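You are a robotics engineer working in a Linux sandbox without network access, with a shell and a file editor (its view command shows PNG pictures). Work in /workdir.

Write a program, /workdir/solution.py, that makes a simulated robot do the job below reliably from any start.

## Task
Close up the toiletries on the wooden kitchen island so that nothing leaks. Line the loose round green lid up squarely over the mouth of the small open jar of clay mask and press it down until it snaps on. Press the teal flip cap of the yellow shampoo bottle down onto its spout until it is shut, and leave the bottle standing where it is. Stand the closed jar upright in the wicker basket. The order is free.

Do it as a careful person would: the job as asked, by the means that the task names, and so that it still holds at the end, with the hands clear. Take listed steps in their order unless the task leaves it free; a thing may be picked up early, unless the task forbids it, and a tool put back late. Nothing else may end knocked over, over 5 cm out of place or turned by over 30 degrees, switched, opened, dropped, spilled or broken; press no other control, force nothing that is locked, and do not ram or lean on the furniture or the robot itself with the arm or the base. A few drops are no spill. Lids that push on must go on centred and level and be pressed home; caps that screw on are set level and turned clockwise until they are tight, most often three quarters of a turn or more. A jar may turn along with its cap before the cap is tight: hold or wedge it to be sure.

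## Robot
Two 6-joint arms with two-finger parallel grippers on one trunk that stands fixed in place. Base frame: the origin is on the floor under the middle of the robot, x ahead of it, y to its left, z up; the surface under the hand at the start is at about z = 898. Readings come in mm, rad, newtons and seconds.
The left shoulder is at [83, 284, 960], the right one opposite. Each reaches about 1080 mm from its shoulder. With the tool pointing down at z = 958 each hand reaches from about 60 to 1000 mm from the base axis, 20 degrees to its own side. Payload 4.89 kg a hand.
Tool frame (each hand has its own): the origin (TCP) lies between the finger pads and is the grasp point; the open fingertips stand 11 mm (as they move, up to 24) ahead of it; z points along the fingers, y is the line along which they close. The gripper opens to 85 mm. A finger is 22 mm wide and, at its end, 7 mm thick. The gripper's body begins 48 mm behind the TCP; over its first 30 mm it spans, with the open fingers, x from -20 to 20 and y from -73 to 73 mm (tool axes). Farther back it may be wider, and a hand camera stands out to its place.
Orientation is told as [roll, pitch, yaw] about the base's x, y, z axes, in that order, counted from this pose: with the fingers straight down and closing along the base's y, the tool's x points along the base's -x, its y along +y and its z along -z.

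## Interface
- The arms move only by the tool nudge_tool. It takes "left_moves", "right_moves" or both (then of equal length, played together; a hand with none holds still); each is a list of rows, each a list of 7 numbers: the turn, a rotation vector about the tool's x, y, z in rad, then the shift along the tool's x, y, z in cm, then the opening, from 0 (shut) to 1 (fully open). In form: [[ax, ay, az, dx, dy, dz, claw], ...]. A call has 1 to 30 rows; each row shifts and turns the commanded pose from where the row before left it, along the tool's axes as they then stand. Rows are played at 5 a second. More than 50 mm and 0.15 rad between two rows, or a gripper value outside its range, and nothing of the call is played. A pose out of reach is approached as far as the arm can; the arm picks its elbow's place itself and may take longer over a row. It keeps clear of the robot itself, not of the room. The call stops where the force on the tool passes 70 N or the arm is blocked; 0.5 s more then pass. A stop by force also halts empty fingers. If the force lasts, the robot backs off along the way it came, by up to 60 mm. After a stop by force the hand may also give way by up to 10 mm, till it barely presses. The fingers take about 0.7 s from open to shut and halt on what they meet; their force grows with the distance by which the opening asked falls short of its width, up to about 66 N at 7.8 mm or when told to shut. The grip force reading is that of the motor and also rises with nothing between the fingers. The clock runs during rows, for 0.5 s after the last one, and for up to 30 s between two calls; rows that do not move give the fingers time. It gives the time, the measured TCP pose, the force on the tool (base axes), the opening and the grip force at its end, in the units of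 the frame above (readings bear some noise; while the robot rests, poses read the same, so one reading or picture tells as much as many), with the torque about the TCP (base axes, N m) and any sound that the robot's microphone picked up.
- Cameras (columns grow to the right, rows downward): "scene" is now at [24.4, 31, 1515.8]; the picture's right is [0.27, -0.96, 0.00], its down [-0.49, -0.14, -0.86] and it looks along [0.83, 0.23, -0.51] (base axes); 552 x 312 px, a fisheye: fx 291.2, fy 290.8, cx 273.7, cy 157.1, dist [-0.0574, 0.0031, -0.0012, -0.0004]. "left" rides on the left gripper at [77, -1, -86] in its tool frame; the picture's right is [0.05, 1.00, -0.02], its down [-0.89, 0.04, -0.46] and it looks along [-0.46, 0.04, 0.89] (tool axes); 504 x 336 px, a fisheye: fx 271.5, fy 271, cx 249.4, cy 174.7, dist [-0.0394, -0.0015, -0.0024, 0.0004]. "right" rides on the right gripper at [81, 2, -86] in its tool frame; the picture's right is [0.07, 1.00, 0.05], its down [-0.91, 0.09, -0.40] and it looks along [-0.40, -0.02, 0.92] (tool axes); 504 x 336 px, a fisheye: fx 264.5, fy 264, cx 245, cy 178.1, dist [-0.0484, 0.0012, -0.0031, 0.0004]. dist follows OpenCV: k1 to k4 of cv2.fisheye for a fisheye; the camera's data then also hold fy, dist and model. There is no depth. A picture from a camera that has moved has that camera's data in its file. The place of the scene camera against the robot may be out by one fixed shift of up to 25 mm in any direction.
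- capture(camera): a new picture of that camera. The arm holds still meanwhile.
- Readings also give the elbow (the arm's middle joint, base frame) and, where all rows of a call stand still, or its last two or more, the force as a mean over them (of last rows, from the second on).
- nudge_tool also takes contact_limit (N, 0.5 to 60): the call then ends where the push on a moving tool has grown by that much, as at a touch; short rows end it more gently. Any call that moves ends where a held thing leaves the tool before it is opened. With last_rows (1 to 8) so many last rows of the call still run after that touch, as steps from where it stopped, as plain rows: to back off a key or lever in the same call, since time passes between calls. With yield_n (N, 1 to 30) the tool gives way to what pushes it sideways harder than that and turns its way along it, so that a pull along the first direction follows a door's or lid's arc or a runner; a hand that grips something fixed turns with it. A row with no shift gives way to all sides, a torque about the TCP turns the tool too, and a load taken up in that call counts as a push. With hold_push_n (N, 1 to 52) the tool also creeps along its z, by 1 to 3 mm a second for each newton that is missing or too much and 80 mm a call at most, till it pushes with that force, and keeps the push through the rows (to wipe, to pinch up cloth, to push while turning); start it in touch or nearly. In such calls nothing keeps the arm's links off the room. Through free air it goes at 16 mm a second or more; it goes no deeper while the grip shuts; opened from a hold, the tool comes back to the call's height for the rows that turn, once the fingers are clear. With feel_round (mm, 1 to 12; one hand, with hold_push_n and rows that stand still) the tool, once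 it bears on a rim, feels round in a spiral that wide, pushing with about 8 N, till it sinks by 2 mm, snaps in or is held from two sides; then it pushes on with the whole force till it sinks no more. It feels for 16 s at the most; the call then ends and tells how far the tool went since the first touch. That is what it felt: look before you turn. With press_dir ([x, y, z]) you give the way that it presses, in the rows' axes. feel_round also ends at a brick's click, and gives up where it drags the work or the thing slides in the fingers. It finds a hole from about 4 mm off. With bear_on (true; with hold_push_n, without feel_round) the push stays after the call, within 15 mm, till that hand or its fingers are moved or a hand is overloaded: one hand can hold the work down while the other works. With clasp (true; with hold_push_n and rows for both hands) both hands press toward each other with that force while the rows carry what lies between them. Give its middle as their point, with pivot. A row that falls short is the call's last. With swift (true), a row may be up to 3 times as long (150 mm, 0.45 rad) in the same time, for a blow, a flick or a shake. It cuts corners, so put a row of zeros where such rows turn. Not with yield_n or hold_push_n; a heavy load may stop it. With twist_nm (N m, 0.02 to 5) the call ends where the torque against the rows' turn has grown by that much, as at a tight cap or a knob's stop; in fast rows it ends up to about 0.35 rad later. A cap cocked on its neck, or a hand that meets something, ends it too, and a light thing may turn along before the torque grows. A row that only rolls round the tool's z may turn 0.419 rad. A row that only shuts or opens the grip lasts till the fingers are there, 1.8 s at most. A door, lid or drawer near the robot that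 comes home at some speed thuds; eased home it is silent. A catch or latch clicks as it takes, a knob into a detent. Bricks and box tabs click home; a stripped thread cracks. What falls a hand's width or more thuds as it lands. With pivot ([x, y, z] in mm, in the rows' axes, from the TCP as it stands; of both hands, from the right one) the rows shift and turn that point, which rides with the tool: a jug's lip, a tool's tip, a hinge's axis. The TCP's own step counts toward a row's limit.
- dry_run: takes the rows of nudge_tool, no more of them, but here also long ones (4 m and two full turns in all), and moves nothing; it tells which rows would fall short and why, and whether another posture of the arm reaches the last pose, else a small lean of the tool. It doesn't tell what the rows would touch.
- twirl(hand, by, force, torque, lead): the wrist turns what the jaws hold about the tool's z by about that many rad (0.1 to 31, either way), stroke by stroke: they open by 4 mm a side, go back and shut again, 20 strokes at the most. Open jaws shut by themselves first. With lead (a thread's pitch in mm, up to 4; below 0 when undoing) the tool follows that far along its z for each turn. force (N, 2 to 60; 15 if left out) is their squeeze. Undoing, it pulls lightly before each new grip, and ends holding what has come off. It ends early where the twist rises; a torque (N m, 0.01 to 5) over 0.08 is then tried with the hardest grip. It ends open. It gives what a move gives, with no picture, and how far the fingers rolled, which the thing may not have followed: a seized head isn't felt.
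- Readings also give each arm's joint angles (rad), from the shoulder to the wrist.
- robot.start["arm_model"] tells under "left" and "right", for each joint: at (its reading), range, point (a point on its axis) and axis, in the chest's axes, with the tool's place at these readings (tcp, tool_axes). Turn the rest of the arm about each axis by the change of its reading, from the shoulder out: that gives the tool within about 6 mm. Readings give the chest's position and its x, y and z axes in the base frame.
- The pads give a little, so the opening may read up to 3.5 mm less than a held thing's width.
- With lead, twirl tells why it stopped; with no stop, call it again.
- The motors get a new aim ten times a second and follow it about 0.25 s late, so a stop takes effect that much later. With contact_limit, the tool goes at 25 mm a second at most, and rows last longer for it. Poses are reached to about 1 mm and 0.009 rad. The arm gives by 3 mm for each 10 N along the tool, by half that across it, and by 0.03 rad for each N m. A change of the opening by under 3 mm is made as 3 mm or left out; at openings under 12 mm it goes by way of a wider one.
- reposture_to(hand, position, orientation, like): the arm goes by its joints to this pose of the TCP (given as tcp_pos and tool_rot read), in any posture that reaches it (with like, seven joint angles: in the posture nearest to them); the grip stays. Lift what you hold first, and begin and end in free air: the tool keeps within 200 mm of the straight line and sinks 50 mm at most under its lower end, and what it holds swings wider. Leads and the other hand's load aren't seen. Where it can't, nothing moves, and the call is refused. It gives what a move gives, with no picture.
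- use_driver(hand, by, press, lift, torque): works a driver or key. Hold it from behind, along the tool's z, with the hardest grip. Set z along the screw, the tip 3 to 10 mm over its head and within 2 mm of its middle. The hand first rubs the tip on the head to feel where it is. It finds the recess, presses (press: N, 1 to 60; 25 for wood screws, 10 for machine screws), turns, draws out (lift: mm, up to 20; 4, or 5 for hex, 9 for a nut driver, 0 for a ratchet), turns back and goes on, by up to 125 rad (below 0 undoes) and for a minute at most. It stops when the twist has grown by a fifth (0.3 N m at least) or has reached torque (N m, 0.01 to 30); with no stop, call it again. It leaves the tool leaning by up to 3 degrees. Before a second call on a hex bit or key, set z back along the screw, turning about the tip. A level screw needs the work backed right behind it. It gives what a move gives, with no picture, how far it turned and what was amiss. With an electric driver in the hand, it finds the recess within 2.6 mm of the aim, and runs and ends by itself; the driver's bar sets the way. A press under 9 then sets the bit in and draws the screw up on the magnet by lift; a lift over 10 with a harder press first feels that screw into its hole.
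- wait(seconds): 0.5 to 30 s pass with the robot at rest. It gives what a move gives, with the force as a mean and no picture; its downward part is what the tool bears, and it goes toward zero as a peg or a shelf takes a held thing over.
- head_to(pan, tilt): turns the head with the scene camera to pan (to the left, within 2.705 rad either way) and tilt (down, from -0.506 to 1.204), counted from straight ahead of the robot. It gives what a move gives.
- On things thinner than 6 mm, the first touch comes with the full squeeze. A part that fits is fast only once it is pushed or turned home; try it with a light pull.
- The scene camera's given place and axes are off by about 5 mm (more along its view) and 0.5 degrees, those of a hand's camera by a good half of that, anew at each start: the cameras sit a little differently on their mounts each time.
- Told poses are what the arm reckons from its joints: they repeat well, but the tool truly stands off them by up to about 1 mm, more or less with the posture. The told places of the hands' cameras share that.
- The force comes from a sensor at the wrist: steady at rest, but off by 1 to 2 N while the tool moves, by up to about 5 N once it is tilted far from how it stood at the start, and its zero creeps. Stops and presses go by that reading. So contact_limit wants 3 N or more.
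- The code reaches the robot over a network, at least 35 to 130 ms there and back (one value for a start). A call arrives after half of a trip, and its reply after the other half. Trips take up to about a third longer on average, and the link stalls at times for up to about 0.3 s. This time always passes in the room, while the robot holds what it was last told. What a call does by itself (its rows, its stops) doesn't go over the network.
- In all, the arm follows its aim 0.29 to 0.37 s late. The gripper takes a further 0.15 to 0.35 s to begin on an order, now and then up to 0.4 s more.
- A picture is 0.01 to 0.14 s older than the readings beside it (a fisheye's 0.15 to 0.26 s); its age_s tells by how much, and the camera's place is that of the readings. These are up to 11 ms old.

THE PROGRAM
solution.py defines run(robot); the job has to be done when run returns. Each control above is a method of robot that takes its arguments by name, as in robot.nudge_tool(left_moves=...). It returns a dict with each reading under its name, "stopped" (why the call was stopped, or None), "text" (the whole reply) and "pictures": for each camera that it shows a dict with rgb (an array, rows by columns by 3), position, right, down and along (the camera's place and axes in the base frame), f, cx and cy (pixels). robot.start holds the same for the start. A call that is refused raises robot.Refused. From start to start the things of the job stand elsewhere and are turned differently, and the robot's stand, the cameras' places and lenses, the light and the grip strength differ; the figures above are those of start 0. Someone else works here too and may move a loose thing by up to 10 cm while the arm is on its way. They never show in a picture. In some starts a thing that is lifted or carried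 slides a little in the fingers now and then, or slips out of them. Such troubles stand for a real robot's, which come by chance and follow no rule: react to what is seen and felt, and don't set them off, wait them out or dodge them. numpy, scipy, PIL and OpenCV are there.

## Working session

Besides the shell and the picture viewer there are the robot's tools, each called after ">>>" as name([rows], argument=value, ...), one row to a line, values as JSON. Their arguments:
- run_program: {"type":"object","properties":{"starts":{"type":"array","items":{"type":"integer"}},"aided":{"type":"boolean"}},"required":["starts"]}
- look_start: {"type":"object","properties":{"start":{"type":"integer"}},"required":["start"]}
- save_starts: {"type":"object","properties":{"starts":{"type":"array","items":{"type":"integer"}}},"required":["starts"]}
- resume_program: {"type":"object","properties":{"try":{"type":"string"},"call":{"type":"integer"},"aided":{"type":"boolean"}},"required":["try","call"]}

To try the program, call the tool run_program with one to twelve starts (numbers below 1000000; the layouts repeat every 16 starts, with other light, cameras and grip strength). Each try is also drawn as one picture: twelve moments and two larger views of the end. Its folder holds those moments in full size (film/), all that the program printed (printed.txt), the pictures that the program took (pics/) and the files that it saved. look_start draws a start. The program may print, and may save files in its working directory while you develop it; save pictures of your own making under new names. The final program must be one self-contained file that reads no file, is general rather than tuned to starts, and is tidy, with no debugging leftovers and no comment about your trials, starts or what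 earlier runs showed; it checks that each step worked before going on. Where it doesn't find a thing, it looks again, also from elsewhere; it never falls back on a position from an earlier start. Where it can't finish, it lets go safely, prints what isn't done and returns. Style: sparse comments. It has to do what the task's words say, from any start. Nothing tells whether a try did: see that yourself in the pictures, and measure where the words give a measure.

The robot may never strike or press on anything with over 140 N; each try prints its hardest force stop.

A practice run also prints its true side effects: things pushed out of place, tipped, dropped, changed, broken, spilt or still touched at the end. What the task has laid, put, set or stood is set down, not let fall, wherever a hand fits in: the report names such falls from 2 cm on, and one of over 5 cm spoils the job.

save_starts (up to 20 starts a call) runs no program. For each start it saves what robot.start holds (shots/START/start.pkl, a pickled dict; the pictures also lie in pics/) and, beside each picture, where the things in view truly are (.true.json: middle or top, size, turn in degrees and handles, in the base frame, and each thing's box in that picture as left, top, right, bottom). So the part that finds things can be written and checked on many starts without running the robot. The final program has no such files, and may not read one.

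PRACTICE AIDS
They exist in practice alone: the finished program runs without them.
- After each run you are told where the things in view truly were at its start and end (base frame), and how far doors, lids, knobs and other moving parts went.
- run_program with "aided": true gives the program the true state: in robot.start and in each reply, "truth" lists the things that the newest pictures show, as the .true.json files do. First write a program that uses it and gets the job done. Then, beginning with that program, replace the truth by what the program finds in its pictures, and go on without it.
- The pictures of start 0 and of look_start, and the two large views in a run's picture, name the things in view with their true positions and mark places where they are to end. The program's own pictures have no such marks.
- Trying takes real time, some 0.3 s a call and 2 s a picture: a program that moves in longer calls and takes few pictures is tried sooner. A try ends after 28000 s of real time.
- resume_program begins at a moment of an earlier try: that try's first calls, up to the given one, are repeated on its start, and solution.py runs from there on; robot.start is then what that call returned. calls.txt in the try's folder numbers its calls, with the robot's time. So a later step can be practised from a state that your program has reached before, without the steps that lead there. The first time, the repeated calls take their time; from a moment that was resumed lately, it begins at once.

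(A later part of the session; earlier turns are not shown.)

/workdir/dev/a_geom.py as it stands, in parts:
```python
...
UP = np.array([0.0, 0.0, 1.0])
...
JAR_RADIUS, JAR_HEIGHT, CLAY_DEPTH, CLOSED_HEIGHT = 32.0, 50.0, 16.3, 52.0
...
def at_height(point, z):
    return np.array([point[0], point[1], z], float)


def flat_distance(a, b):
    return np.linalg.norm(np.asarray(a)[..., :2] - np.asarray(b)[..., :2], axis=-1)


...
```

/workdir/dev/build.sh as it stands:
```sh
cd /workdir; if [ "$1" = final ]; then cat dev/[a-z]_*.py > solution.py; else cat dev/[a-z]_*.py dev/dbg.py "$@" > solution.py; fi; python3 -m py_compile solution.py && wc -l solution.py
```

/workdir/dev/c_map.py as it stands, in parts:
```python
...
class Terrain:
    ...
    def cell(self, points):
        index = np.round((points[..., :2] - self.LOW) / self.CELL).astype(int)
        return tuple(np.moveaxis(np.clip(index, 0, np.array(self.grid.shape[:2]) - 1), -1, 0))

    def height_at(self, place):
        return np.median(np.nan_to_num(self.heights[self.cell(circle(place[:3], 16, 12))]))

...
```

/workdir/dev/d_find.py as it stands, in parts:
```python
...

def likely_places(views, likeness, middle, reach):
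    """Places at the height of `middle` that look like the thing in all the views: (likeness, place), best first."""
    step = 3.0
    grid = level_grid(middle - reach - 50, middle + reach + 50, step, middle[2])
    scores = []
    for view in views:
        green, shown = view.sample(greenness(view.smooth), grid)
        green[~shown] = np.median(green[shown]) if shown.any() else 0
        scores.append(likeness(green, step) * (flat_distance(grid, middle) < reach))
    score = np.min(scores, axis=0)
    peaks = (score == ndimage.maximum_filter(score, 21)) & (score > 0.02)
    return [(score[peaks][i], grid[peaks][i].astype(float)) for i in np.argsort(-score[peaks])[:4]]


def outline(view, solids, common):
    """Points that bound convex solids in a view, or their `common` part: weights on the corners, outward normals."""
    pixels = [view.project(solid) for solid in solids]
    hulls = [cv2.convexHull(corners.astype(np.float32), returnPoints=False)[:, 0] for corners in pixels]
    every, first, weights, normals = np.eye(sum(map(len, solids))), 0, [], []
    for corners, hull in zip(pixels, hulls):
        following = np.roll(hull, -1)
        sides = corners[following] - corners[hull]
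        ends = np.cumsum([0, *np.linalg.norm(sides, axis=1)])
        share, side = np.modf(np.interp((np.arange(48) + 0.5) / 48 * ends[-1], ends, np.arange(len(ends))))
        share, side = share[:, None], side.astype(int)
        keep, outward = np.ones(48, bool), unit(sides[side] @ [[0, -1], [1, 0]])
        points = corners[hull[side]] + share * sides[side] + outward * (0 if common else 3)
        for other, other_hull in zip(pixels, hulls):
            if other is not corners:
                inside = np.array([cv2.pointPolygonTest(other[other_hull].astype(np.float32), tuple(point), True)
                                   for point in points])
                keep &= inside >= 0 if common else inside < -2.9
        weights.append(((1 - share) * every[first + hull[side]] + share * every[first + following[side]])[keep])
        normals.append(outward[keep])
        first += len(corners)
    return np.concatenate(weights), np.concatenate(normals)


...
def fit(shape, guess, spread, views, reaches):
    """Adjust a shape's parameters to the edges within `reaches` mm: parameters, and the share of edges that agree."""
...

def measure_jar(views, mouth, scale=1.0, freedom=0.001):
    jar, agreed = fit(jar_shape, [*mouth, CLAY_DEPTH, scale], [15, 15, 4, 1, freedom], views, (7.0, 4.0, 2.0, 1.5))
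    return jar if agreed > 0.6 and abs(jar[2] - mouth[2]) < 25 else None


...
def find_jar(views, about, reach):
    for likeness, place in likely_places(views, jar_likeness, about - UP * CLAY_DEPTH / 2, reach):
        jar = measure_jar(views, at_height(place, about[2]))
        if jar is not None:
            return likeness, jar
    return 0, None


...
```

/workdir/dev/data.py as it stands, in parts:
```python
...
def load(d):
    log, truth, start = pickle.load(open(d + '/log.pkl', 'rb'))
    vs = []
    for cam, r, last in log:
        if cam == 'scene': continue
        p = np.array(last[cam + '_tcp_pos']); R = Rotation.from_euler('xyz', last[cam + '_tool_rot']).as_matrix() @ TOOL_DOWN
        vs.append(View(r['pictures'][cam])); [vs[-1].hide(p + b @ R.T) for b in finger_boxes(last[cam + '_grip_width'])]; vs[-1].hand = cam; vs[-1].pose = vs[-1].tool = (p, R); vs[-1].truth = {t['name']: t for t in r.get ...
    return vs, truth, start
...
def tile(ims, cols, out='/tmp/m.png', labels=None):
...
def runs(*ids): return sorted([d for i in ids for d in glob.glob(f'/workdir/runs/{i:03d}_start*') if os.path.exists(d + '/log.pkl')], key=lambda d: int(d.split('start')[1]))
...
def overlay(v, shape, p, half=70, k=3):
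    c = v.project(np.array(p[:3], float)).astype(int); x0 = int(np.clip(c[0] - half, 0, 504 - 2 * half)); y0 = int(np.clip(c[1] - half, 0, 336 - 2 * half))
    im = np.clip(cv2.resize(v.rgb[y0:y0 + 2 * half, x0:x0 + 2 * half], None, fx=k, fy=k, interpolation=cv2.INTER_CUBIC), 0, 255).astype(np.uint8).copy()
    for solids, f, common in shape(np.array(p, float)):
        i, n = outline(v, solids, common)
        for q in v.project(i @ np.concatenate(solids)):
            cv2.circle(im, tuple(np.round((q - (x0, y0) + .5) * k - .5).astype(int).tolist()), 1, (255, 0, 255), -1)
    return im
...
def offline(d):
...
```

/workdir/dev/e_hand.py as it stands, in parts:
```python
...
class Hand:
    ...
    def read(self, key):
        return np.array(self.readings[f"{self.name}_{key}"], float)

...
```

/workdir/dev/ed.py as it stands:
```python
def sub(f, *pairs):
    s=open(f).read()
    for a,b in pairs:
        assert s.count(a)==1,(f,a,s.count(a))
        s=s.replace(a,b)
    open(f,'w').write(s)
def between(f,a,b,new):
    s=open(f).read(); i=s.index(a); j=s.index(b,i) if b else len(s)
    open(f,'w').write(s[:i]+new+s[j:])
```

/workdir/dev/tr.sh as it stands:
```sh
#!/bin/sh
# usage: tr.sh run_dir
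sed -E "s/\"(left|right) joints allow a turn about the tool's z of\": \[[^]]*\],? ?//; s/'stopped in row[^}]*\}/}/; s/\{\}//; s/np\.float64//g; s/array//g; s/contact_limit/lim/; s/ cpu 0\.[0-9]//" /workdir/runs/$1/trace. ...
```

>>> run_program(starts=[234,12,15,9,14,3], aided=true)

```text
start 234: the program ran to its end; ended at 259 s after 156 calls; force stops 0; side effects: none; picture: runs/042_start234/film.png
truly, at the start (base frame, mm): clay mask jar middle [624.0, -181.0, 921.0], turned 176.0 degrees; junior shampoo bottle flip lid middle [947.0, 61.0, 1112.0], turned to 103.3 degrees (shut 0.0, open 150.0); cart basket top [1020.0, -274.0, 902.0], turned 49.0 degrees
truly, at the end (base frame, mm): clay mask jar middle [984.0, -207.0, 927.0], turned -138.0 degrees; junior shampoo bottle flip lid middle [947.0, 61.0, 1112.0], turned to 103.3 degrees (shut 0.0, open 150.0); cart basket top [1020.0, -274.0, 902.0], turned 49.0 degrees
truly, parts that move: junior shampoo bottle flip lid turns from 0 (shut) to 150 (open) degrees: 103.3 at the start, 103.3 to 103.3 on the way, 103.3 at the end; right island basket slides from 0 (shut) to 240 (open) mm: 0 at the start, 0 to 0 on the way, 0 at the end; left island basket slides from 0 (shut) to 240 (open) mm: 0 at the start, 0 to 0 on the way, 0 at the end
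Trouble in trying to snap the lid on the jar: the jar is not in sight
Done.

start 12: the program ran to its end; ended at 237 s after 119 calls; force stops 0; side effects: none; picture: runs/042_start12/film.png
truly, at the start (base frame, mm): clay mask jar middle [600.0, 63.0, 928.0], turned -166.0 degrees; junior shampoo bottle flip lid middle [787.0, 264.0, 1118.0], turned to 105.8 degrees (shut 0.0, open 150.0); lid middle [523.0, -13.0, 908.0], turned -40.0 degrees; brown sugar canister middle [655.0, -216.0, 988.0], turned -86.0 degrees; mug middle [641.0, 218.0, 950.0], turned -68.0 degrees
truly, at the end (base frame, mm): clay mask jar middle [968.0, -32.0, 933.0], turned -108.0 degrees; junior shampoo bottle flip lid middle [787.0, 264.0, 1118.0], turned to 105.8 degrees (shut 0.0, open 150.0); cart basket top [989.0, -55.0, 909.0], turned 123.0 degrees
truly, parts that move: junior shampoo bottle flip lid turns from 0 (shut) to 150 (open) degrees: 105.8 at the start, 105.8 to 105.8 on the way, 105.8 at the end; right island basket slides from 0 (shut) to 240 (open) mm: 0 at the start, 0 to 0 on the way, 0 at the end; left island basket slides from 0 (shut) to 240 (open) mm: 0 at the start, 0 to 0 on the way, 0 at the end
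Done.

start 15: the program ran to its end; ended at 206 s after 121 calls; force stops 0; side effects: none; picture: runs/042_start15/film.png
truly, at the start (base frame, mm): clay mask jar middle [525.0, 93.0, 932.0], turned 58.0 degrees; junior shampoo bottle flip lid middle [782.0, 293.0, 1113.0], turned to 138.9 degrees (shut 0.0, open 150.0); lid middle [590.0, -14.0, 912.0], turned -44.0 degrees; junior shampoo bottle middle [756.0, 264.0, 1004.0], turned -42.0 degrees
truly, at the end (base frame, mm): junior shampoo bottle flip lid middle [782.0, 293.0, 1113.0], turned to 138.9 degrees (shut 0.0, open 150.0); cart basket top [977.0, 58.0, 913.0], turned -90.0 degrees
truly, parts that move: junior shampoo bottle flip lid turns from 0 (shut) to 150 (open) degrees: 138.9 at the start, 138.9 to 138.9 on the way, 138.9 at the end; right island basket slides from 0 (shut) to 240 (open) mm: 0 at the start, 0 to 0 on the way, 0 at the end; left island basket slides from 0 (shut) to 240 (open) mm: 0 at the start, 0 to 0 on the way, 0 at the end
Done.

start 9: the program ran to its end; ended at 258 s after 125 calls; force stops 0; side effects: none; picture: runs/042_start9/film.png
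truly, at the start (base frame, mm): clay mask jar middle [685.0, 128.0, 932.0], turned -59.0 degrees; junior shampoo bottle flip lid middle [894.0, 74.0, 1118.0], turned to 124.3 degrees (shut 0.0, open 150.0); lid middle [559.0, -67.0, 912.0], turned -42.0 degrees; chili can middle [676.0, -64.0, 962.0], turned 45.0 degrees
truly, at the end (base frame, mm): clay mask jar middle [1014.0, -177.0, 938.0], turned -20.0 degrees; junior shampoo bottle flip lid middle [894.0, 74.0, 1118.0], turned to 124.3 degrees (shut 0.0, open 150.0)
truly, parts that move: junior shampoo bottle flip lid turns from 0 (shut) to 150 (open) degrees: 124.3 at the start, 124.3 to 124.3 on the way, 124.3 at the end; right island basket slides from 0 (shut) to 240 (open) mm: 0 at the start, 0 to 0 on the way, 0 at the end; left island basket slides from 0 (shut) to 240 (open) mm: 0 at the start, 0 to 0 on the way, 0 at the end
Done.

start 14: the program ran to its end; ended at 430 s after 245 calls; force stops 0; side effects: none; picture: runs/042_start14/film.png
truly, at the start (base frame, mm): clay mask jar middle [670.0, 180.0, 931.0], turned -163.0 degrees; junior shampoo bottle flip lid middle [930.0, 346.0, 1121.0], turned to 104.9 degrees (shut 0.0, open 150.0); cart basket top [991.0, -124.0, 912.0], turned 47.0 degrees; lid middle [584.0, -3.0, 911.0], turned -41.0 degrees
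truly, at the end (base frame, mm): clay mask jar middle [952.0, -48.0, 937.0], turned 166.0 degrees; junior shampoo bottle flip lid middle [930.0, 346.0, 1121.0], turned to 104.9 degrees (shut 0.0, open 150.0)
truly, parts that move: junior shampoo bottle flip lid turns from 0 (shut) to 150 (open) degrees: 104.9 at the start, 104.9 to 104.9 on the way, 104.9 at the end; right island basket slides from 0 (shut) to 240 (open) mm: 0 at the start, 0 to 0 on the way, 0 at the end; left island basket slides from 0 (shut) to 240 (open) mm: 0 at the start, 0 to 0 on the way, 0 at the end
Trouble in trying to snap the lid on the jar: the lid did not come up
Trouble in trying to snap the lid on the jar: the lid did not come up
Done.

start 3: the program ran to its end; ended at 207 s after 111 calls; force stops 0; side effects: none; picture: runs/042_start3/film.png
truly, at the start (base frame, mm): clay mask jar middle [815.0, 282.0, 919.0], turned 177.0 degrees; junior shampoo bottle flip lid middle [968.0, 288.0, 1104.0], turned to 129.7 degrees (shut 0.0, open 150.0); lid middle [570.0, -45.0, 899.0], turned -47.0 degrees
truly, at the end (base frame, mm): clay mask jar middle [985.0, -175.0, 925.0], turned -167.0 degrees; junior shampoo bottle flip lid middle [968.0, 288.0, 1104.0], turned to 129.7 degrees (shut 0.0, open 150.0)
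truly, parts that move: junior shampoo bottle flip lid turns from 0 (shut) to 150 (open) degrees: 129.7 at the start, 129.7 to 129.7 on the way, 129.7 at the end; right island basket slides from 0 (shut) to 240 (open) mm: 0 at the start, 0 to 0 on the way, 0 at the end; left island basket slides from 0 (shut) to 240 (open) mm: 0 at the start, 0 to 0 on the way, 0 at the end
Done.
```

```bash
cd /workdir && cat > dev/bh.sh <<'EOF'
for d in runs/$1_start*; do echo "== $d"; sh dev/tr.sh $(basename $d) | awk '/>> close_jar/{buf=""} {buf=buf"\n"$0} END{print buf}' | grep -v ">> sight\|look None\|>> close_jar\|>> take\|^$" | sed -E 's/ bot\[.*//; s/ flap\[.*//; s/lid\[[^]]*\] t[0-9]+ //; s/stopped in //; s/\((left|right) hand\)//' | awk 'NR==2||NR>=7' | head -${2:-17} | cut -c1-130; done
EOF
sh dev/bh.sh 042; grep -l "leant" runs/042*/trace.txt; cat runs/036_start234/printed.txt | head -3
```

```text
== runs/042_start12
  >> best_hold ('right', 'jar', -0.65, 0.0, 28.0)
99 t190 r 24 {'lim': 4} [583.1  66.9 926.6] F [1.6 0.1 0.1] w 85.3 0  
100 t193 r 1  [583.1  66.9 926.7] F [ 1.8 -0.4  0. ] w 61.9 41  
101 t197 r 14  [ 583.8   66.6 1037.1] F [ 1.3 -0.2 -1.6] w 61.9 41  
103 pic 25 jar[599.0, 63.0, 1038.0] t0
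  >> look (([ 29.2,  -0. , -13.3]), ([ 33.8,  -0. , -46.2]), ([ 598.4,   62.8, 1065.3]))
104 t205 r 30  [ 780.1    1.6 1174.4] F [ 0.4  0.1 -1.2] w 61.9 41  
105 t209 r 18  [ 915.7  -61.4 1103.2] F [-0.3  0.9 -0.2] w 61.9 42  
107 pic 26 jar[927.0, -50.0, 1104.0] t1
  >> look (([ 29.3,   0.1, -13.3]), ([ 34. ,   0.1, -46.1]), ([ 927.1,  -50.3, 1130.9]))
108 t217 r 30 {'lim': 6} [950.5 -46.  967.7] F [ 0.4  0.6 -1.4] w 61.9 42  
109 t219 r 4 {'lim': 6} [955.9 -44.1 948.5] F [-0.3  0.9 -0.7] w 61.9 41  
111 pic 27 jar[967.0, -33.0, 949.0] t1
  >> look (([ 29.3,   0.2, -13.3]), ([ 34.1,   0.1, -46.1]), ([967. , -33.1, 976.5]))
112 t223 r 18 {'lim': 4} [957.2 -43.1 932.8] F [-0.3  0.4  1.5] w 61.9 41  row 12 : touch
113 t225 r 1  [957.1 -43.1 932.5] F [-0.4  0.2  0.4] w 85.3 0  
114 t228 r 13  [ 915.5  -60.4 1103.6] F [ 0.6  0.5 -0.1] w 85.3 0  
== runs/042_start14
  >> best_hold ('right', 'jar', -0.6, 0.0, 28.0)
225 pic 60 jar[668.0, 181.0, 931.0] t0
226 t392 r 24 {'lim': 4} [672.9 165.6 930. ] F [1.2 0.  0.5] w 85.3 0  
227 t394 r 1  [672.9 165.5 930. ] F [1.1 0.3 0.3] w 61.9 32  
228 t398 r 14  [ 673.1  164.4 1039.6] F [ 1.   0.8 -2.6] w 61.9 31  
230 pic 61 jar[668.0, 180.0, 1041.0] t1
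  >> look (([ 29.1,  -0.3, -14.6]), ([ 31.3,  -0. , -48. ]), ([ 668.7,  179.6, 1068.2]))
231 t404 r 20  [ 906.9  -81.  1108. ] F [ 0.4  0.2 -1.7] w 61.9 31  
233 pic 62 jar[911.0, -65.0, 1109.0] t2
  >> look (([ 29.1,  -0.3, -14.5]), ([ 30.9,  -0.5, -48.3]), ([ 910.8,  -65. , 1136.1]))
234 t412 r 30 {'lim': 6} [942.7 -65.  973.1] F [ 1.5  0.3 -1.8] w 61.9 32  
235 t413 r 4 {'lim': 6} [947.7 -62.  954.1] F [ 0.9 -0.2 -1.6] w 61.9 31  
237 pic 63 jar[952.0, -46.0, 955.0] t2
  >> look (([ 29.2,  -0.3, -14.5]), ([ 31.2,  -0.4, -48. ]), ([952. , -46.1, 981.9]))
238 t417 r 18 {'lim': 4} [947.9 -64.6 936.6] F [ 1.3  0.5 -0.1] w 61.9 32  row 12 : touch
239 t419 r 1  [947.8 -64.6 936.6] F [ 1.2  0.4 -0.2] w 85.3 0  
240 t422 r 13  [ 905.   -81.5 1108. ] F [0.6 0.  0. ] w 85.3 0  
== runs/042_start15
  >> best_hold ('right', 'jar', -0.6, 0.0, 28.0)
101 t162 r 23 {'lim': 4} [511.4  97.9 931.2] F [-0.3 -0.2  0.8] w 85.2 0  
102 t164 r 1  [511.3  98.  931.1] F [-0.3 -0.2  0.2] w 62.0 38  
103 t167 r 14  [ 511.   98. 1041.] F [-0.2 -0.5 -3.2] w 62.0 39  
105 pic 25 jar[525.0, 90.0, 1041.0] t0
  >> look (([ 29.4,   0.2, -14.4]), ([ 32.3,  -0.2, -47.3]), ([ 525.2,   89.9, 1069.5]))
106 t175 r 30  [ 795.2   65.7 1186.3] F [-0.6 -0.4 -2.5] w 62.0 39  
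107 t178 r 12  [ 888.6   44.3 1115. ] F [-1.1 -0.9 -1.7] w 62.0 38  
109 pic 26 jar[897.0, 59.0, 1115.0] t1
  >> look (([ 29.2,   0.3, -14.5]), ([ 31.9,   0.1, -47.6]), ([ 896.9,   57.9, 1143.5]))
110 t186 r 30 {'lim': 6} [924.   64.5 977.9] F [-0.8 -0.8 -1.9] w 62.0 38  
111 t188 r 4 {'lim': 6} [929.4  67.1 959.6] F [-0.6 -1.1 -1.9] w 62.0 38  
113 pic 27 jar[937.0, 82.0, 959.0] t1
  >> look (([ 29.4,   0.4, -14.3]), ([ 32.3,   0. , -47.4]), ([938. ,  81. , 987.9]))
114 t192 r 18 {'lim': 4} [927.6  66.6 937.6] F [-0.6 -0.8 -1.1] w 62.0 39  row 15 : touch
115 t194 r 1  [927.6  66.6 937.6] F [-1.  -0.5  1.1] w 85.2 0  
116 t197 r 14  [ 887.7   42.3 1115. ] F [-0.6 -0.7  0.5] w 85.2 0  
== runs/042_start234
  >> best_hold ('right', 'jar', -0.6, 0.0, 28.0)
137 t217 r 24 {'lim': 4} [ 611.  -188.4  921.4] F [-1.  -0.7 -0.4] w 85.3 0  
138 t220 r 1  [ 610.7 -188.6  921.2] F [-0.6 -1.3 -0.8] w 61.2 84  
139 t223 r 14  [ 610.8 -188.6 1030.5] F [-0.2 -0.7 -4.2] w 61.2 84  
141 pic 39 jar[626.0, -180.0, 1031.0] t1
  >> look (([ 30.3,  -0.2, -13. ]), ([ 33.4,  -0.3, -46.5]), ([ 626.2, -179.7, 1058.5]))
142 t231 r 25  [ 935.4 -234.6 1103.2] F [-1.4 -0.8 -4.8] w 61.2 85  
144 pic 40 jar[940.0, -217.0, 1104.0] t0
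  >> look (([ 30.4,  -0.1, -13.1]), ([ 33. ,   0.2, -46.9]), ([ 940. , -218. , 1131.3]))
145 t239 r 30 {'lim': 6} [ 974.9 -226.2  966.3] F [-1.2 -0.7 -4.2] w 61.2 85  
146 t241 r 4 {'lim': 6} [ 980.1 -224.6  947.3] F [-2.4 -0.9 -4.6] w 61.2 84  
148 pic 41 jar[984.0, -208.0, 948.0] t1
  >> look (([ 30.5,  -0.2, -13. ]), ([ 33.8,   0. , -46.3]), ([ 984.3, -207.6,  975.4]))
149 t245 r 18 {'lim': 4} [ 979.5 -224.5  926.1] F [-1.1  0.5 -3.9] w 61.2 84  row 15 : touch
150 t247 r 1  [ 979.5 -224.5  926.1] F [-1.5  0.6 -2.1] w 85.3 0  
151 t250 r 13  [ 936.9 -235.  1102.7] F [-2.3  0.  -1.4] w 85.3 0  
153 pic 42 jar[984.0, -207.0, 927.0] t0
== runs/042_start3
  >> best_hold ('right', 'jar', -0.7, 0.0, 28.0)
89 t159 r 14 {'lim': 8} [808.8 269.6 989.9] F [0.7 0.2 0. ] w 85.2 0  
91 pic 22 jar[815.0, 282.0, 919.0] t0
92 t166 r 24 {'lim': 4} [808.7 269.9 918.8] F [ 1.2  0.7 -0.3] w 85.2 0  
93 t168 r 1  [808.6 269.8 919.1] F [ 1.4  1.2 -0.2] w 62.8 36  
94 t172 r 14  [ 809.3  270.  1029.2] F [ 1.8  0.2 -3.7] w 62.8 36  
96 pic 23 jar[816.0, 282.0, 1029.0] t0
  >> look (([ 28.2,  -0.2, -12.8]), ([ 36.2,  -0.1, -44.4]), ([ 815.8,  281.6, 1057.3]))
97 t180 r 30  [ 937.2 -201.4 1099.5] F [ 0.5  0.4 -2.9] w 62.8 36  
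99 pic 24 jar[941.0, -188.0, 1099.0] t1
  >> look (([ 28.3,  -0.4, -12.7]), ([ 35.8,  -0.6, -44.8]), ([ 940.5, -187.7, 1126.8]))
100 t188 r 30 {'lim': 6} [ 974.  -190.9  962.4] F [ 0.6  0.5 -2.8] w 62.4 36  
101 t190 r 4 {'lim': 6} [ 979.1 -189.6  943.6] F [ 0.3  0.6 -2. ] w 62.4 36  
103 pic 25 jar[983.0, -176.0, 943.0] t2
  >> look (([ 28.5,  -0.3, -12.6]), ([ 36.5,  -0.6, -44.2]), ([ 982.8, -175.8,  971.2]))
104 t194 r 18 {'lim': 4} [ 980.8 -189.3  925.7] F [ 0.9  0.4 -1.5] w 62.4 36  row 14 : touch
105 t196 r 1  [ 979.7 -188.8  925.9] F [0.5 0.  0.3] w 85.2 0  
== runs/042_start9
  >> best_hold ('right', 'jar', -0.6, 0.0, 28.0)
102 t204 r 14 {'lim': 8} [668.8 123.3 998.1] F [ 0.2 -0.4  0.6] w 85.1 0  
104 pic 24 jar[683.0, 127.0, 932.0] t0
105 t210 r 23 {'lim': 4} [668.1 123.2 929. ] F [ 0.1 -0.2  1.4] w 85.1 0  
106 t213 r 1  [668.  123.  929.4] F [ 0.6 -0.2  1.6] w 61.2 32  
107 t216 r 14  [ 667.7  123.  1038.6] F [ 0.1 -0.1 -0.8] w 61.2 32  
109 pic 25 jar[683.0, 127.0, 1041.0] t0
  >> look (([ 29. ,  -0.3, -15.7]), ([ 31. ,   0.2, -48.2]), ([ 682.1,  127.2, 1068.2]))
110 t225 r 30  [ 816.7  -36.8 1209.6] F [ 1.1  0.4 -1.1] w 61.2 31  
111 t230 r 24  [ 965.5 -200.5 1105.9] F [ 0.9 -0.4 -0.4] w 61.2 31  
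113 pic 26 jar[973.0, -187.0, 1108.0] t2
  >> look (([ 29. ,  -0.2, -15.6]), ([ 29.7,   0.4, -49. ]), ([ 973.1, -186.6, 1134.5]))
114 t239 r 30 {'lim': 6} [1001.4 -191.4  970.2] F [ 1.1 -0.2  0. ] w 61.2 32  
115 t240 r 4 {'lim': 6} [1007.2 -190.5  951.2] F [ 0.1  0.1 -0.5] w 61.2 31  
117 pic 27 jar[1015.0, -177.0, 953.0] t3
  >> look (([ 28.8,  -0.3, -15.7]), ([ 30. ,   0. , -48.8]), ([1015. , -176.1,  979.7]))
118 t244 r 18 {'lim': 4} [1007.6 -189.8  937. ] F [ 0.5 -1.7  2. ] w 61.2 31  row 11 : touch
Trouble in trying to stand the closed jar in the basket: the jar found nothing to stand on
Trouble in trying to stand the closed jar in the basket: the jar found nothing to stand on
Trouble in trying to stand the closed jar in the basket: the jar found nothing to stand on
```

```bash
cd /workdir && sh dev/tr.sh 042_start234 | grep "take_stock\|!!" | cut -c1-220; sh dev/tr.sh 042_start234 | grep " pic" | head -3 | cut -c1-120;  sh dev/tr.sh 042_start14 | grep -B4 "!! take" | cut -c1-220; sed -n 38,74p dev/data.py
```

```text
  >> take_stock (901.0, {'lid': ([601.4, -41.8, 901.2])}, [([ 934.8,   52.1, 1095.5])], None) cpu 6.2
  !! put_lid_on the jar is not in sight 
  !! close_jar the jar is not in sight 
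  >> take_stock (900.9, {'jar': ([ 626.7, -179.4,  947.8]), 'lid': ([601.3, -41.3, 899.7])}, [([ 934.7,   48.7, 1095.4])], None) cpu 6.1
5 pic -1 jar[624.0, -181.0, 921.0] t0 flap[947.0, 61.0, 1112.0] t103.3
9 pic 0 lid[602.0, -45.0, 901.0] t0 jar[624.0, -181.0, 921.0] t0 flap[947.0, 61.0, 1112.0] t103.3
12 pic 1 lid[602.0, -45.0, 901.0] t0 jar[624.0, -181.0, 921.0] t0 flap[947.0, 61.0, 1112.0] t103.3
62 t97 l 29 {'lim': 4} [583.8  -3.5 918. ] F [-0.4  0.4  1.6] w 85.3 0  stopped in row 28 (left hand): touch
63 t98 l 1  [583.9  -3.7 924.1] F [ 0.2 -0.1  0.1] w 85.3 0  
64 t100 l 1  [583.9  -3.8 924.3] F [ 0.2 -0.2  0. ] w 71.6 31  
65 t102 l 14  [ 583.8   -3.6 1001.7] F [0.1 0.2 0. ] w 51.5 2  stopped in row 10 (left hand): the held thing left the tool
  !! take the lid did not come up 
--
125 t198 l 29 {'lim': 4} [584.6  -3.6 918.1] F [0.3 0.6 1.2] w 85.3 0  stopped in row 28 (left hand): touch
126 t199 l 1  [584.3  -3.4 924.1] F [ 0.1  0.2 -0.2] w 85.3 0  
127 t201 l 1  [584.2  -3.5 924.3] F [ 0.2  0.2 -0.1] w 72.0 32  
128 t205 l 14  [ 584.6   -3.2 1034.8] F [ 0.3  0.5 -0.5] w 50.8 2  stopped in row 14 (left hand): the held thing left the tool
  !! take the lid did not come up 
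def overlay(v, shape, p, half=70, k=3):
    c = v.project(np.array(p[:3], float)).astype(int); x0 = int(np.clip(c[0] - half, 0, 504 - 2 * half)); y0 = int(np.clip(c[1] - half, 0, 336 - 2 * half))
    im = np.clip(cv2.resize(v.rgb[y0:y0 + 2 * half, x0:x0 + 2 * half], None, fx=k, fy=k, interpolation=cv2.INTER_CUBIC), 0, 255).astype(np.uint8).copy()
    for solids, f, common in shape(np.array(p, float)):
        i, n = outline(v, solids, common)
        for q in v.project(i @ np.concatenate(solids)):
            cv2.circle(im, tuple(np.round((q - (x0, y0) + .5) * k - .5).astype(int).tolist()), 1, (255, 0, 255), -1)
    return im
np.set_printoptions(precision=2, suppress=True, linewidth=200)

import copy
def toolview(V):
    v = copy.copy(V[0]); p, R = v.pose
    v.origin = np.mean([(w.origin - w.pose[0]) @ w.pose[1] for w in V], 0); v.axes = np.mean([w.pose[1].T @ w.axes for w in V], 0)
    v.rgb = np.mean([w.rgb for w in V], 0); v.smooth = np.mean([w.smooth for w in V], 0); v.clear = np.ones_like(v.clear)
    return v
def calib0(vs):
    for h in HANDS:
        V=[v for v in vs[:16] if v.hand==h]; v=toolview(V)
        p,q=fit(pad_shape,[0,0,0],[5,5,5],[v],(8,5,3,1.5))
        for w in vs:
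            if w.hand==h: w.origin=w.pose[0]+w.pose[1]@(v.origin-p[:3])
class _R:
    Refused=Exception
def offline(d):
    f='/tmp/job_'+d.split('/')[-1]+'.pkl'
    vs,T,st=load(d); calib0(vs); r=_R(); r.start=st; job=Job(r)
    if os.path.exists(f): job.level,job.basket,job.teal,tops,job.planner.terrain=pickle.load(open(f,'rb')); job.tops.update(tops)
    else:
        job.take_stock([Stereo(a,b,ROUGH_LEVEL) for a,b in zip(vs[:16:2],vs[1:16:2])])
        pickle.dump((job.level,job.basket,job.teal,dict(job.tops),job.planner.terrain),open(f,'wb'))
    T0={}
    for v in vs[15::-1]: T0.update(v.truth)
    return job,vs,T0
def true_cap(T):
    f,b=T['junior shampoo bottle flip lid'],T['junior shampoo bottle']
    return np.array([*b['centre'][:2],b['foot_top_z'][1],math.radians(b['yaw']+90),math.radians(f['now']),1])
```

```bash
cd /workdir && sh dev/build.sh >/dev/null; cat > /tmp/j.py <<'EOF'
exec(open('/workdir/dev/data.py').read())
job,vs,T=offline('/workdir/runs/042_start234'); print(job.level,job.tops)
ims=[]
for a,b in zip(vs[:16:2],vs[1:16:2]):
    about=at_height(a.origin,job.level+JAR_HEIGHT)
    out=[]
    for l,p in likely_places([a,b],jar_likeness,about-UP*CLAY_DEPTH/2,330):
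        j,ag=fit(jar_shape,[*at_height(p,about[2]),CLAY_DEPTH,1],[15,15,4,1,0.001],[a,b],(7.,4.,2.,1.5))
        out.append((round(float(l),3),j[:3].round().tolist(),round(float(ag),2),round(float(job.planner.terrain.height_at(j)))))
    print(a.hand,out)
    ims.append(overlay(a,jar_shape,[624,-181,946,CLAY_DEPTH,1],half=40,k=3))
t=job.planner.terrain; c=t.cell(np.array([624.,-181,0])); np.set_printoptions(precision=0); print(t.heights[c[0]-5:c[0]+6,c[1]-5:c[1]+6])
tile(ims,4)
EOF
python3 /tmp/j.py
```

```text
900.977905804664 {'lid': array([601.26, -41.85, 901.1 ])}
left []
left []
left []
left []
right []
right []
right []
right []
[[ 0.  0.  0.  0.  0.  0.  0.  0.  0.  0.  0.]
 [ 0.  0.  0.  0.  0. 30. 31.  0.  0.  0.  0.]
 [ 0. 26. 44. 45. 52. 52. 46. 45. 43. 42.  0.]
 [ 0. 40. 56. 55. 44. 41. 42. 39. 42. 41.  0.]
 [ 0. 53. 55. 52. 53. 54. 28. 31. 41. 55. 50.]
 [ 0. 55. 55. 52. 52. 44. 31. 31. 47. 56. 53.]
 [ 0. 46. 56. 54. 45. 40. 34. 25. 56. 56. 51.]
 [ 0. 54. 56. 50. 54. 45. 50. 39. 37. 55. 42.]
 [ 0. 39. 43. 49. 56. 56. 51. 53. 52. nan  0.]
 [ 0.  0.  0. 41. 39. 42. 41. 56. 56. 44.  0.]
 [ 0.  0.  0.  0. 26. 40. 38. 39.  0.  0.  0.]]
```

View /tmp/m.png

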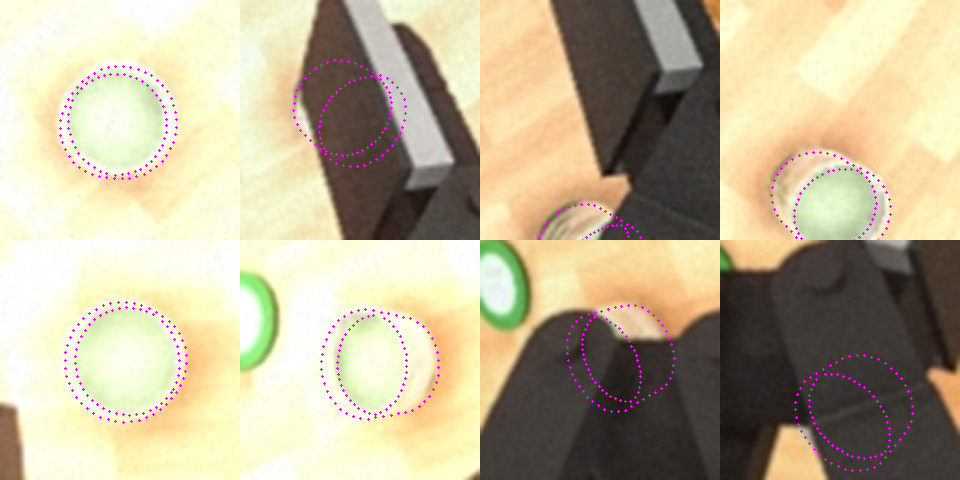

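```bash
cd /workdir && cat > /tmp/j.py <<'EOF'
exec(open('/workdir/dev/data.py').read())
import inspect
src=open('/workdir/dev/d_find.py').read(); i=src.index('def likely_places'); exec(src[i:src.index('def outline')].replace('score > 0.02','score > -0.03'))
def one(d):
    vs,T,st=load(d); T0={}
    for v in vs[15::-1]: T0.update(v.truth)
    if 'clay mask jar' not in T0: return ''
    c=np.array(T0['clay mask jar']['centre']); good=[];bad=[]
    for a,b in zip(vs[:16:2],vs[1:16:2]):
        about=at_height(a.origin,c[2]+27)
        for rank,(l,p) in enumerate(likely_places([a,b],jar_likeness,about-UP*CLAY_DEPTH/2,330)):
            j,ag=fit(jar_shape,[*at_height(p,about[2]),CLAY_DEPTH,1],[15,15,4,1,0.001],[a,b],(7.,4.,2.,1.5))
            if flat_distance(j,c)<12: good.append(f'{l:.3f}/{ag:.2f}#{rank}')
            elif ag>0.5: bad.append(f'{l:.3f}/{ag:.2f}')
    sat=np.max([(v.rgb[...,1]>248).mean() for v in vs[:16]])
    return f"{d[-12:]} sat{sat:.2f} {' '.join(sorted(good,key=lambda s:-float(s.split('/')[0]))[:3])} BAD {' '.join(bad)}"
import multiprocessing as mp
with mp.Pool(2) as p:
    for r in p.imap(one,runs(42,36,24,21)): print(r,flush=True)
EOF
time python3 /tmp/j.py
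```

```text
s/042_start3 sat0.27 0.299/1.00#0 0.166/0.96#0 0.069/0.99#0 BAD 
s/042_start9 sat0.01 0.375/1.00#0 0.369/1.00#0 0.200/0.98#0 BAD 0.168/0.60 0.114/0.50 -0.000/0.55
/042_start12 sat0.06 0.246/1.00#0 0.154/1.00#0 BAD 0.008/0.54
/042_start14 sat0.19 0.286/1.00#0 0.268/1.00#0 0.129/1.00#0 BAD 0.018/0.54
/042_start15 sat0.20 0.236/1.00#0 0.180/0.99#0 BAD 
/036_start29 sat0.21 0.227/1.00#0 0.149/1.00#0 0.072/0.98#1 BAD 
/021_start32 sat0.06 0.271/0.96#0 0.224/1.00#0 BAD 0.026/0.54
/021_start35 sat0.22 0.307/0.99#0 0.276/0.99#0 0.191/1.00#0 BAD 0.002/0.52
/021_start40 sat0.26 0.376/1.00#0 0.256/0.97#0 0.185/0.98#0 BAD 
/021_start41 sat0.18 0.282/1.00#0 0.211/0.99#0 0.141/1.00#0 BAD 
/036_start42 sat0.21 0.190/0.98#0 0.120/1.00#0 0.115/1.00#0 BAD 
/021_start42 sat0.20 0.203/0.99#0 0.150/0.94#0 0.129/1.00#0 BAD 
/021_start43 sat0.09 0.324/0.99#0 0.185/1.00#0 BAD 0.150/0.58
/021_start44 sat0.01 0.341/0.98#0 0.323/1.00#0 0.316/1.00#0 BAD 0.150/0.66
/021_start48 sat0.29 0.346/0.99#0 0.301/1.00#0 0.193/0.99#0 BAD 
/021_start49 sat0.04 0.265/1.00#0 0.147/1.00#0 BAD 
/021_start50 sat0.15 0.220/1.00#0 0.214/1.00#0 0.188/1.00#0 BAD 
/021_start52 sat0.01 0.389/1.00#0 0.252/1.00#0 0.233/1.00#0 BAD 0.115/0.60
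/021_start63 sat0.05 0.341/1.00#0 0.336/1.00#0 0.198/0.99#0 BAD 0.031/0.53
/024_start64 sat0.01 0.362/1.00#0 0.263/1.00#0 0.192/1.00#0 BAD 0.130/0.63
/024_start65 sat0.29 0.355/0.99#0 0.306/1.00#0 0.073/1.00#0 BAD 
/024_start66 sat0.14 0.378/1.00#0 0.235/1.00#0 0.192/1.00#0 BAD 
/024_start67 sat0.00 0.346/1.00#0 0.342/1.00#0 BAD 0.109/0.57 0.140/0.52
/024_start68 sat0.04 0.326/1.00#0 0.315/1.00#0 0.241/1.00#0 BAD 0.050/0.56
/024_start69 sat0.13 0.201/1.00#0 0.172/1.00#0 0.146/1.00#0 BAD 
/024_start70 sat0.01 0.338/0.99#0 0.253/1.00#0 0.211/0.99#0 BAD 0.019/0.68
/024_start71 sat0.12 0.312/1.00#0 0.166/1.00#0 0.130/0.99#0 BAD 0.003/0.64
/024_start72 sat0.03 0.375/1.00#0 0.305/1.00#0 0.209/1.00#0 BAD -0.000/0.59 -0.000/0.56 -0.000/0.56
/024_start73 sat0.33 0.338/1.00#0 0.327/0.96#0 0.173/0.98#0 BAD 0.017/0.56
/024_start74 sat0.30 0.234/1.00#0 0.037/0.85#0 BAD 
/024_start75 sat0.02 0.331/0.99#0 0.246/0.99#0 BAD 0.019/0.52 0.118/0.57
036_start220 sat0.05 0.269/1.00#0 0.237/1.00#1 BAD 0.037/0.53
036_start221 sat0.01 0.323/1.00#0 0.276/1.00#0 0.188/0.99#0 BAD 0.031/0.58
036_start222 sat0.18 0.385/1.00#0 0.339/0.95#0 0.333/1.00#0 BAD 0.161/0.62
036_start223 sat0.33 0.265/0.99#0 0.214/1.00#0 0.178/0.99#0 BAD 
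036_start227 sat0.13 0.293/1.00#0 0.287/0.98#0 BAD 
036_start228 sat0.35 0.451/1.00#0 0.314/1.00#0 0.288/0.90#0 BAD 0.075/0.52
036_start229 sat0.01 0.346/1.00#0 0.245/1.00#0 0.134/1.00#0 BAD 
036_start231 sat0.51 0.183/1.00#0 0.174/0.99#0 0.093/1.00#0 BAD 
042_start234 sat0.40 0.020/1.00#0 0.007/0.98#0 BAD 
036_start234 sat0.40 0.034/1.00#0 0.028/0.85#0 0.013/1.00#0 BAD 
036_start235 sat0.06 0.297/1.00#0 0.231/0.99#0 BAD 0.032/0.66 0.175/0.56
real	1m16.171s
user	2m20.799s
sys	0m5.303s
```

```bash
cd /workdir && python3 - <<'EOF'
exec(open('dev/ed.py').read())
sub('dev/d_find.py',
('def likely_places(views, likeness, middle, reach):','def likely_places(views, likeness, middle, reach, least=0.02):'),
('& (score > 0.02)','& (score > least)'),
('def measure_jar(views, mouth, scale=1.0, freedom=0.001):','def measure_jar(views, mouth, scale=1.0, freedom=0.001, least=0.6):'),
('return jar if agreed > 0.6 and','return jar if agreed > least and'),
('''    for likeness, place in likely_places(views, jar_likeness, about - UP * CLAY_DEPTH / 2, reach):
        jar = measure_jar(views, at_height(place, about[2]))
''','''    """In bright light the clay's tint is faint, so weak likenesses are tried too, and the outline decides."""
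    for likeness, place in likely_places(views, jar_likeness, about - UP * CLAY_DEPTH / 2, reach, least=-0.03):
        jar = measure_jar(views, at_height(place, about[2]), least=0.75)
'''))
EOF
sh dev/build.sh
```

```text
1647 solution.py
```

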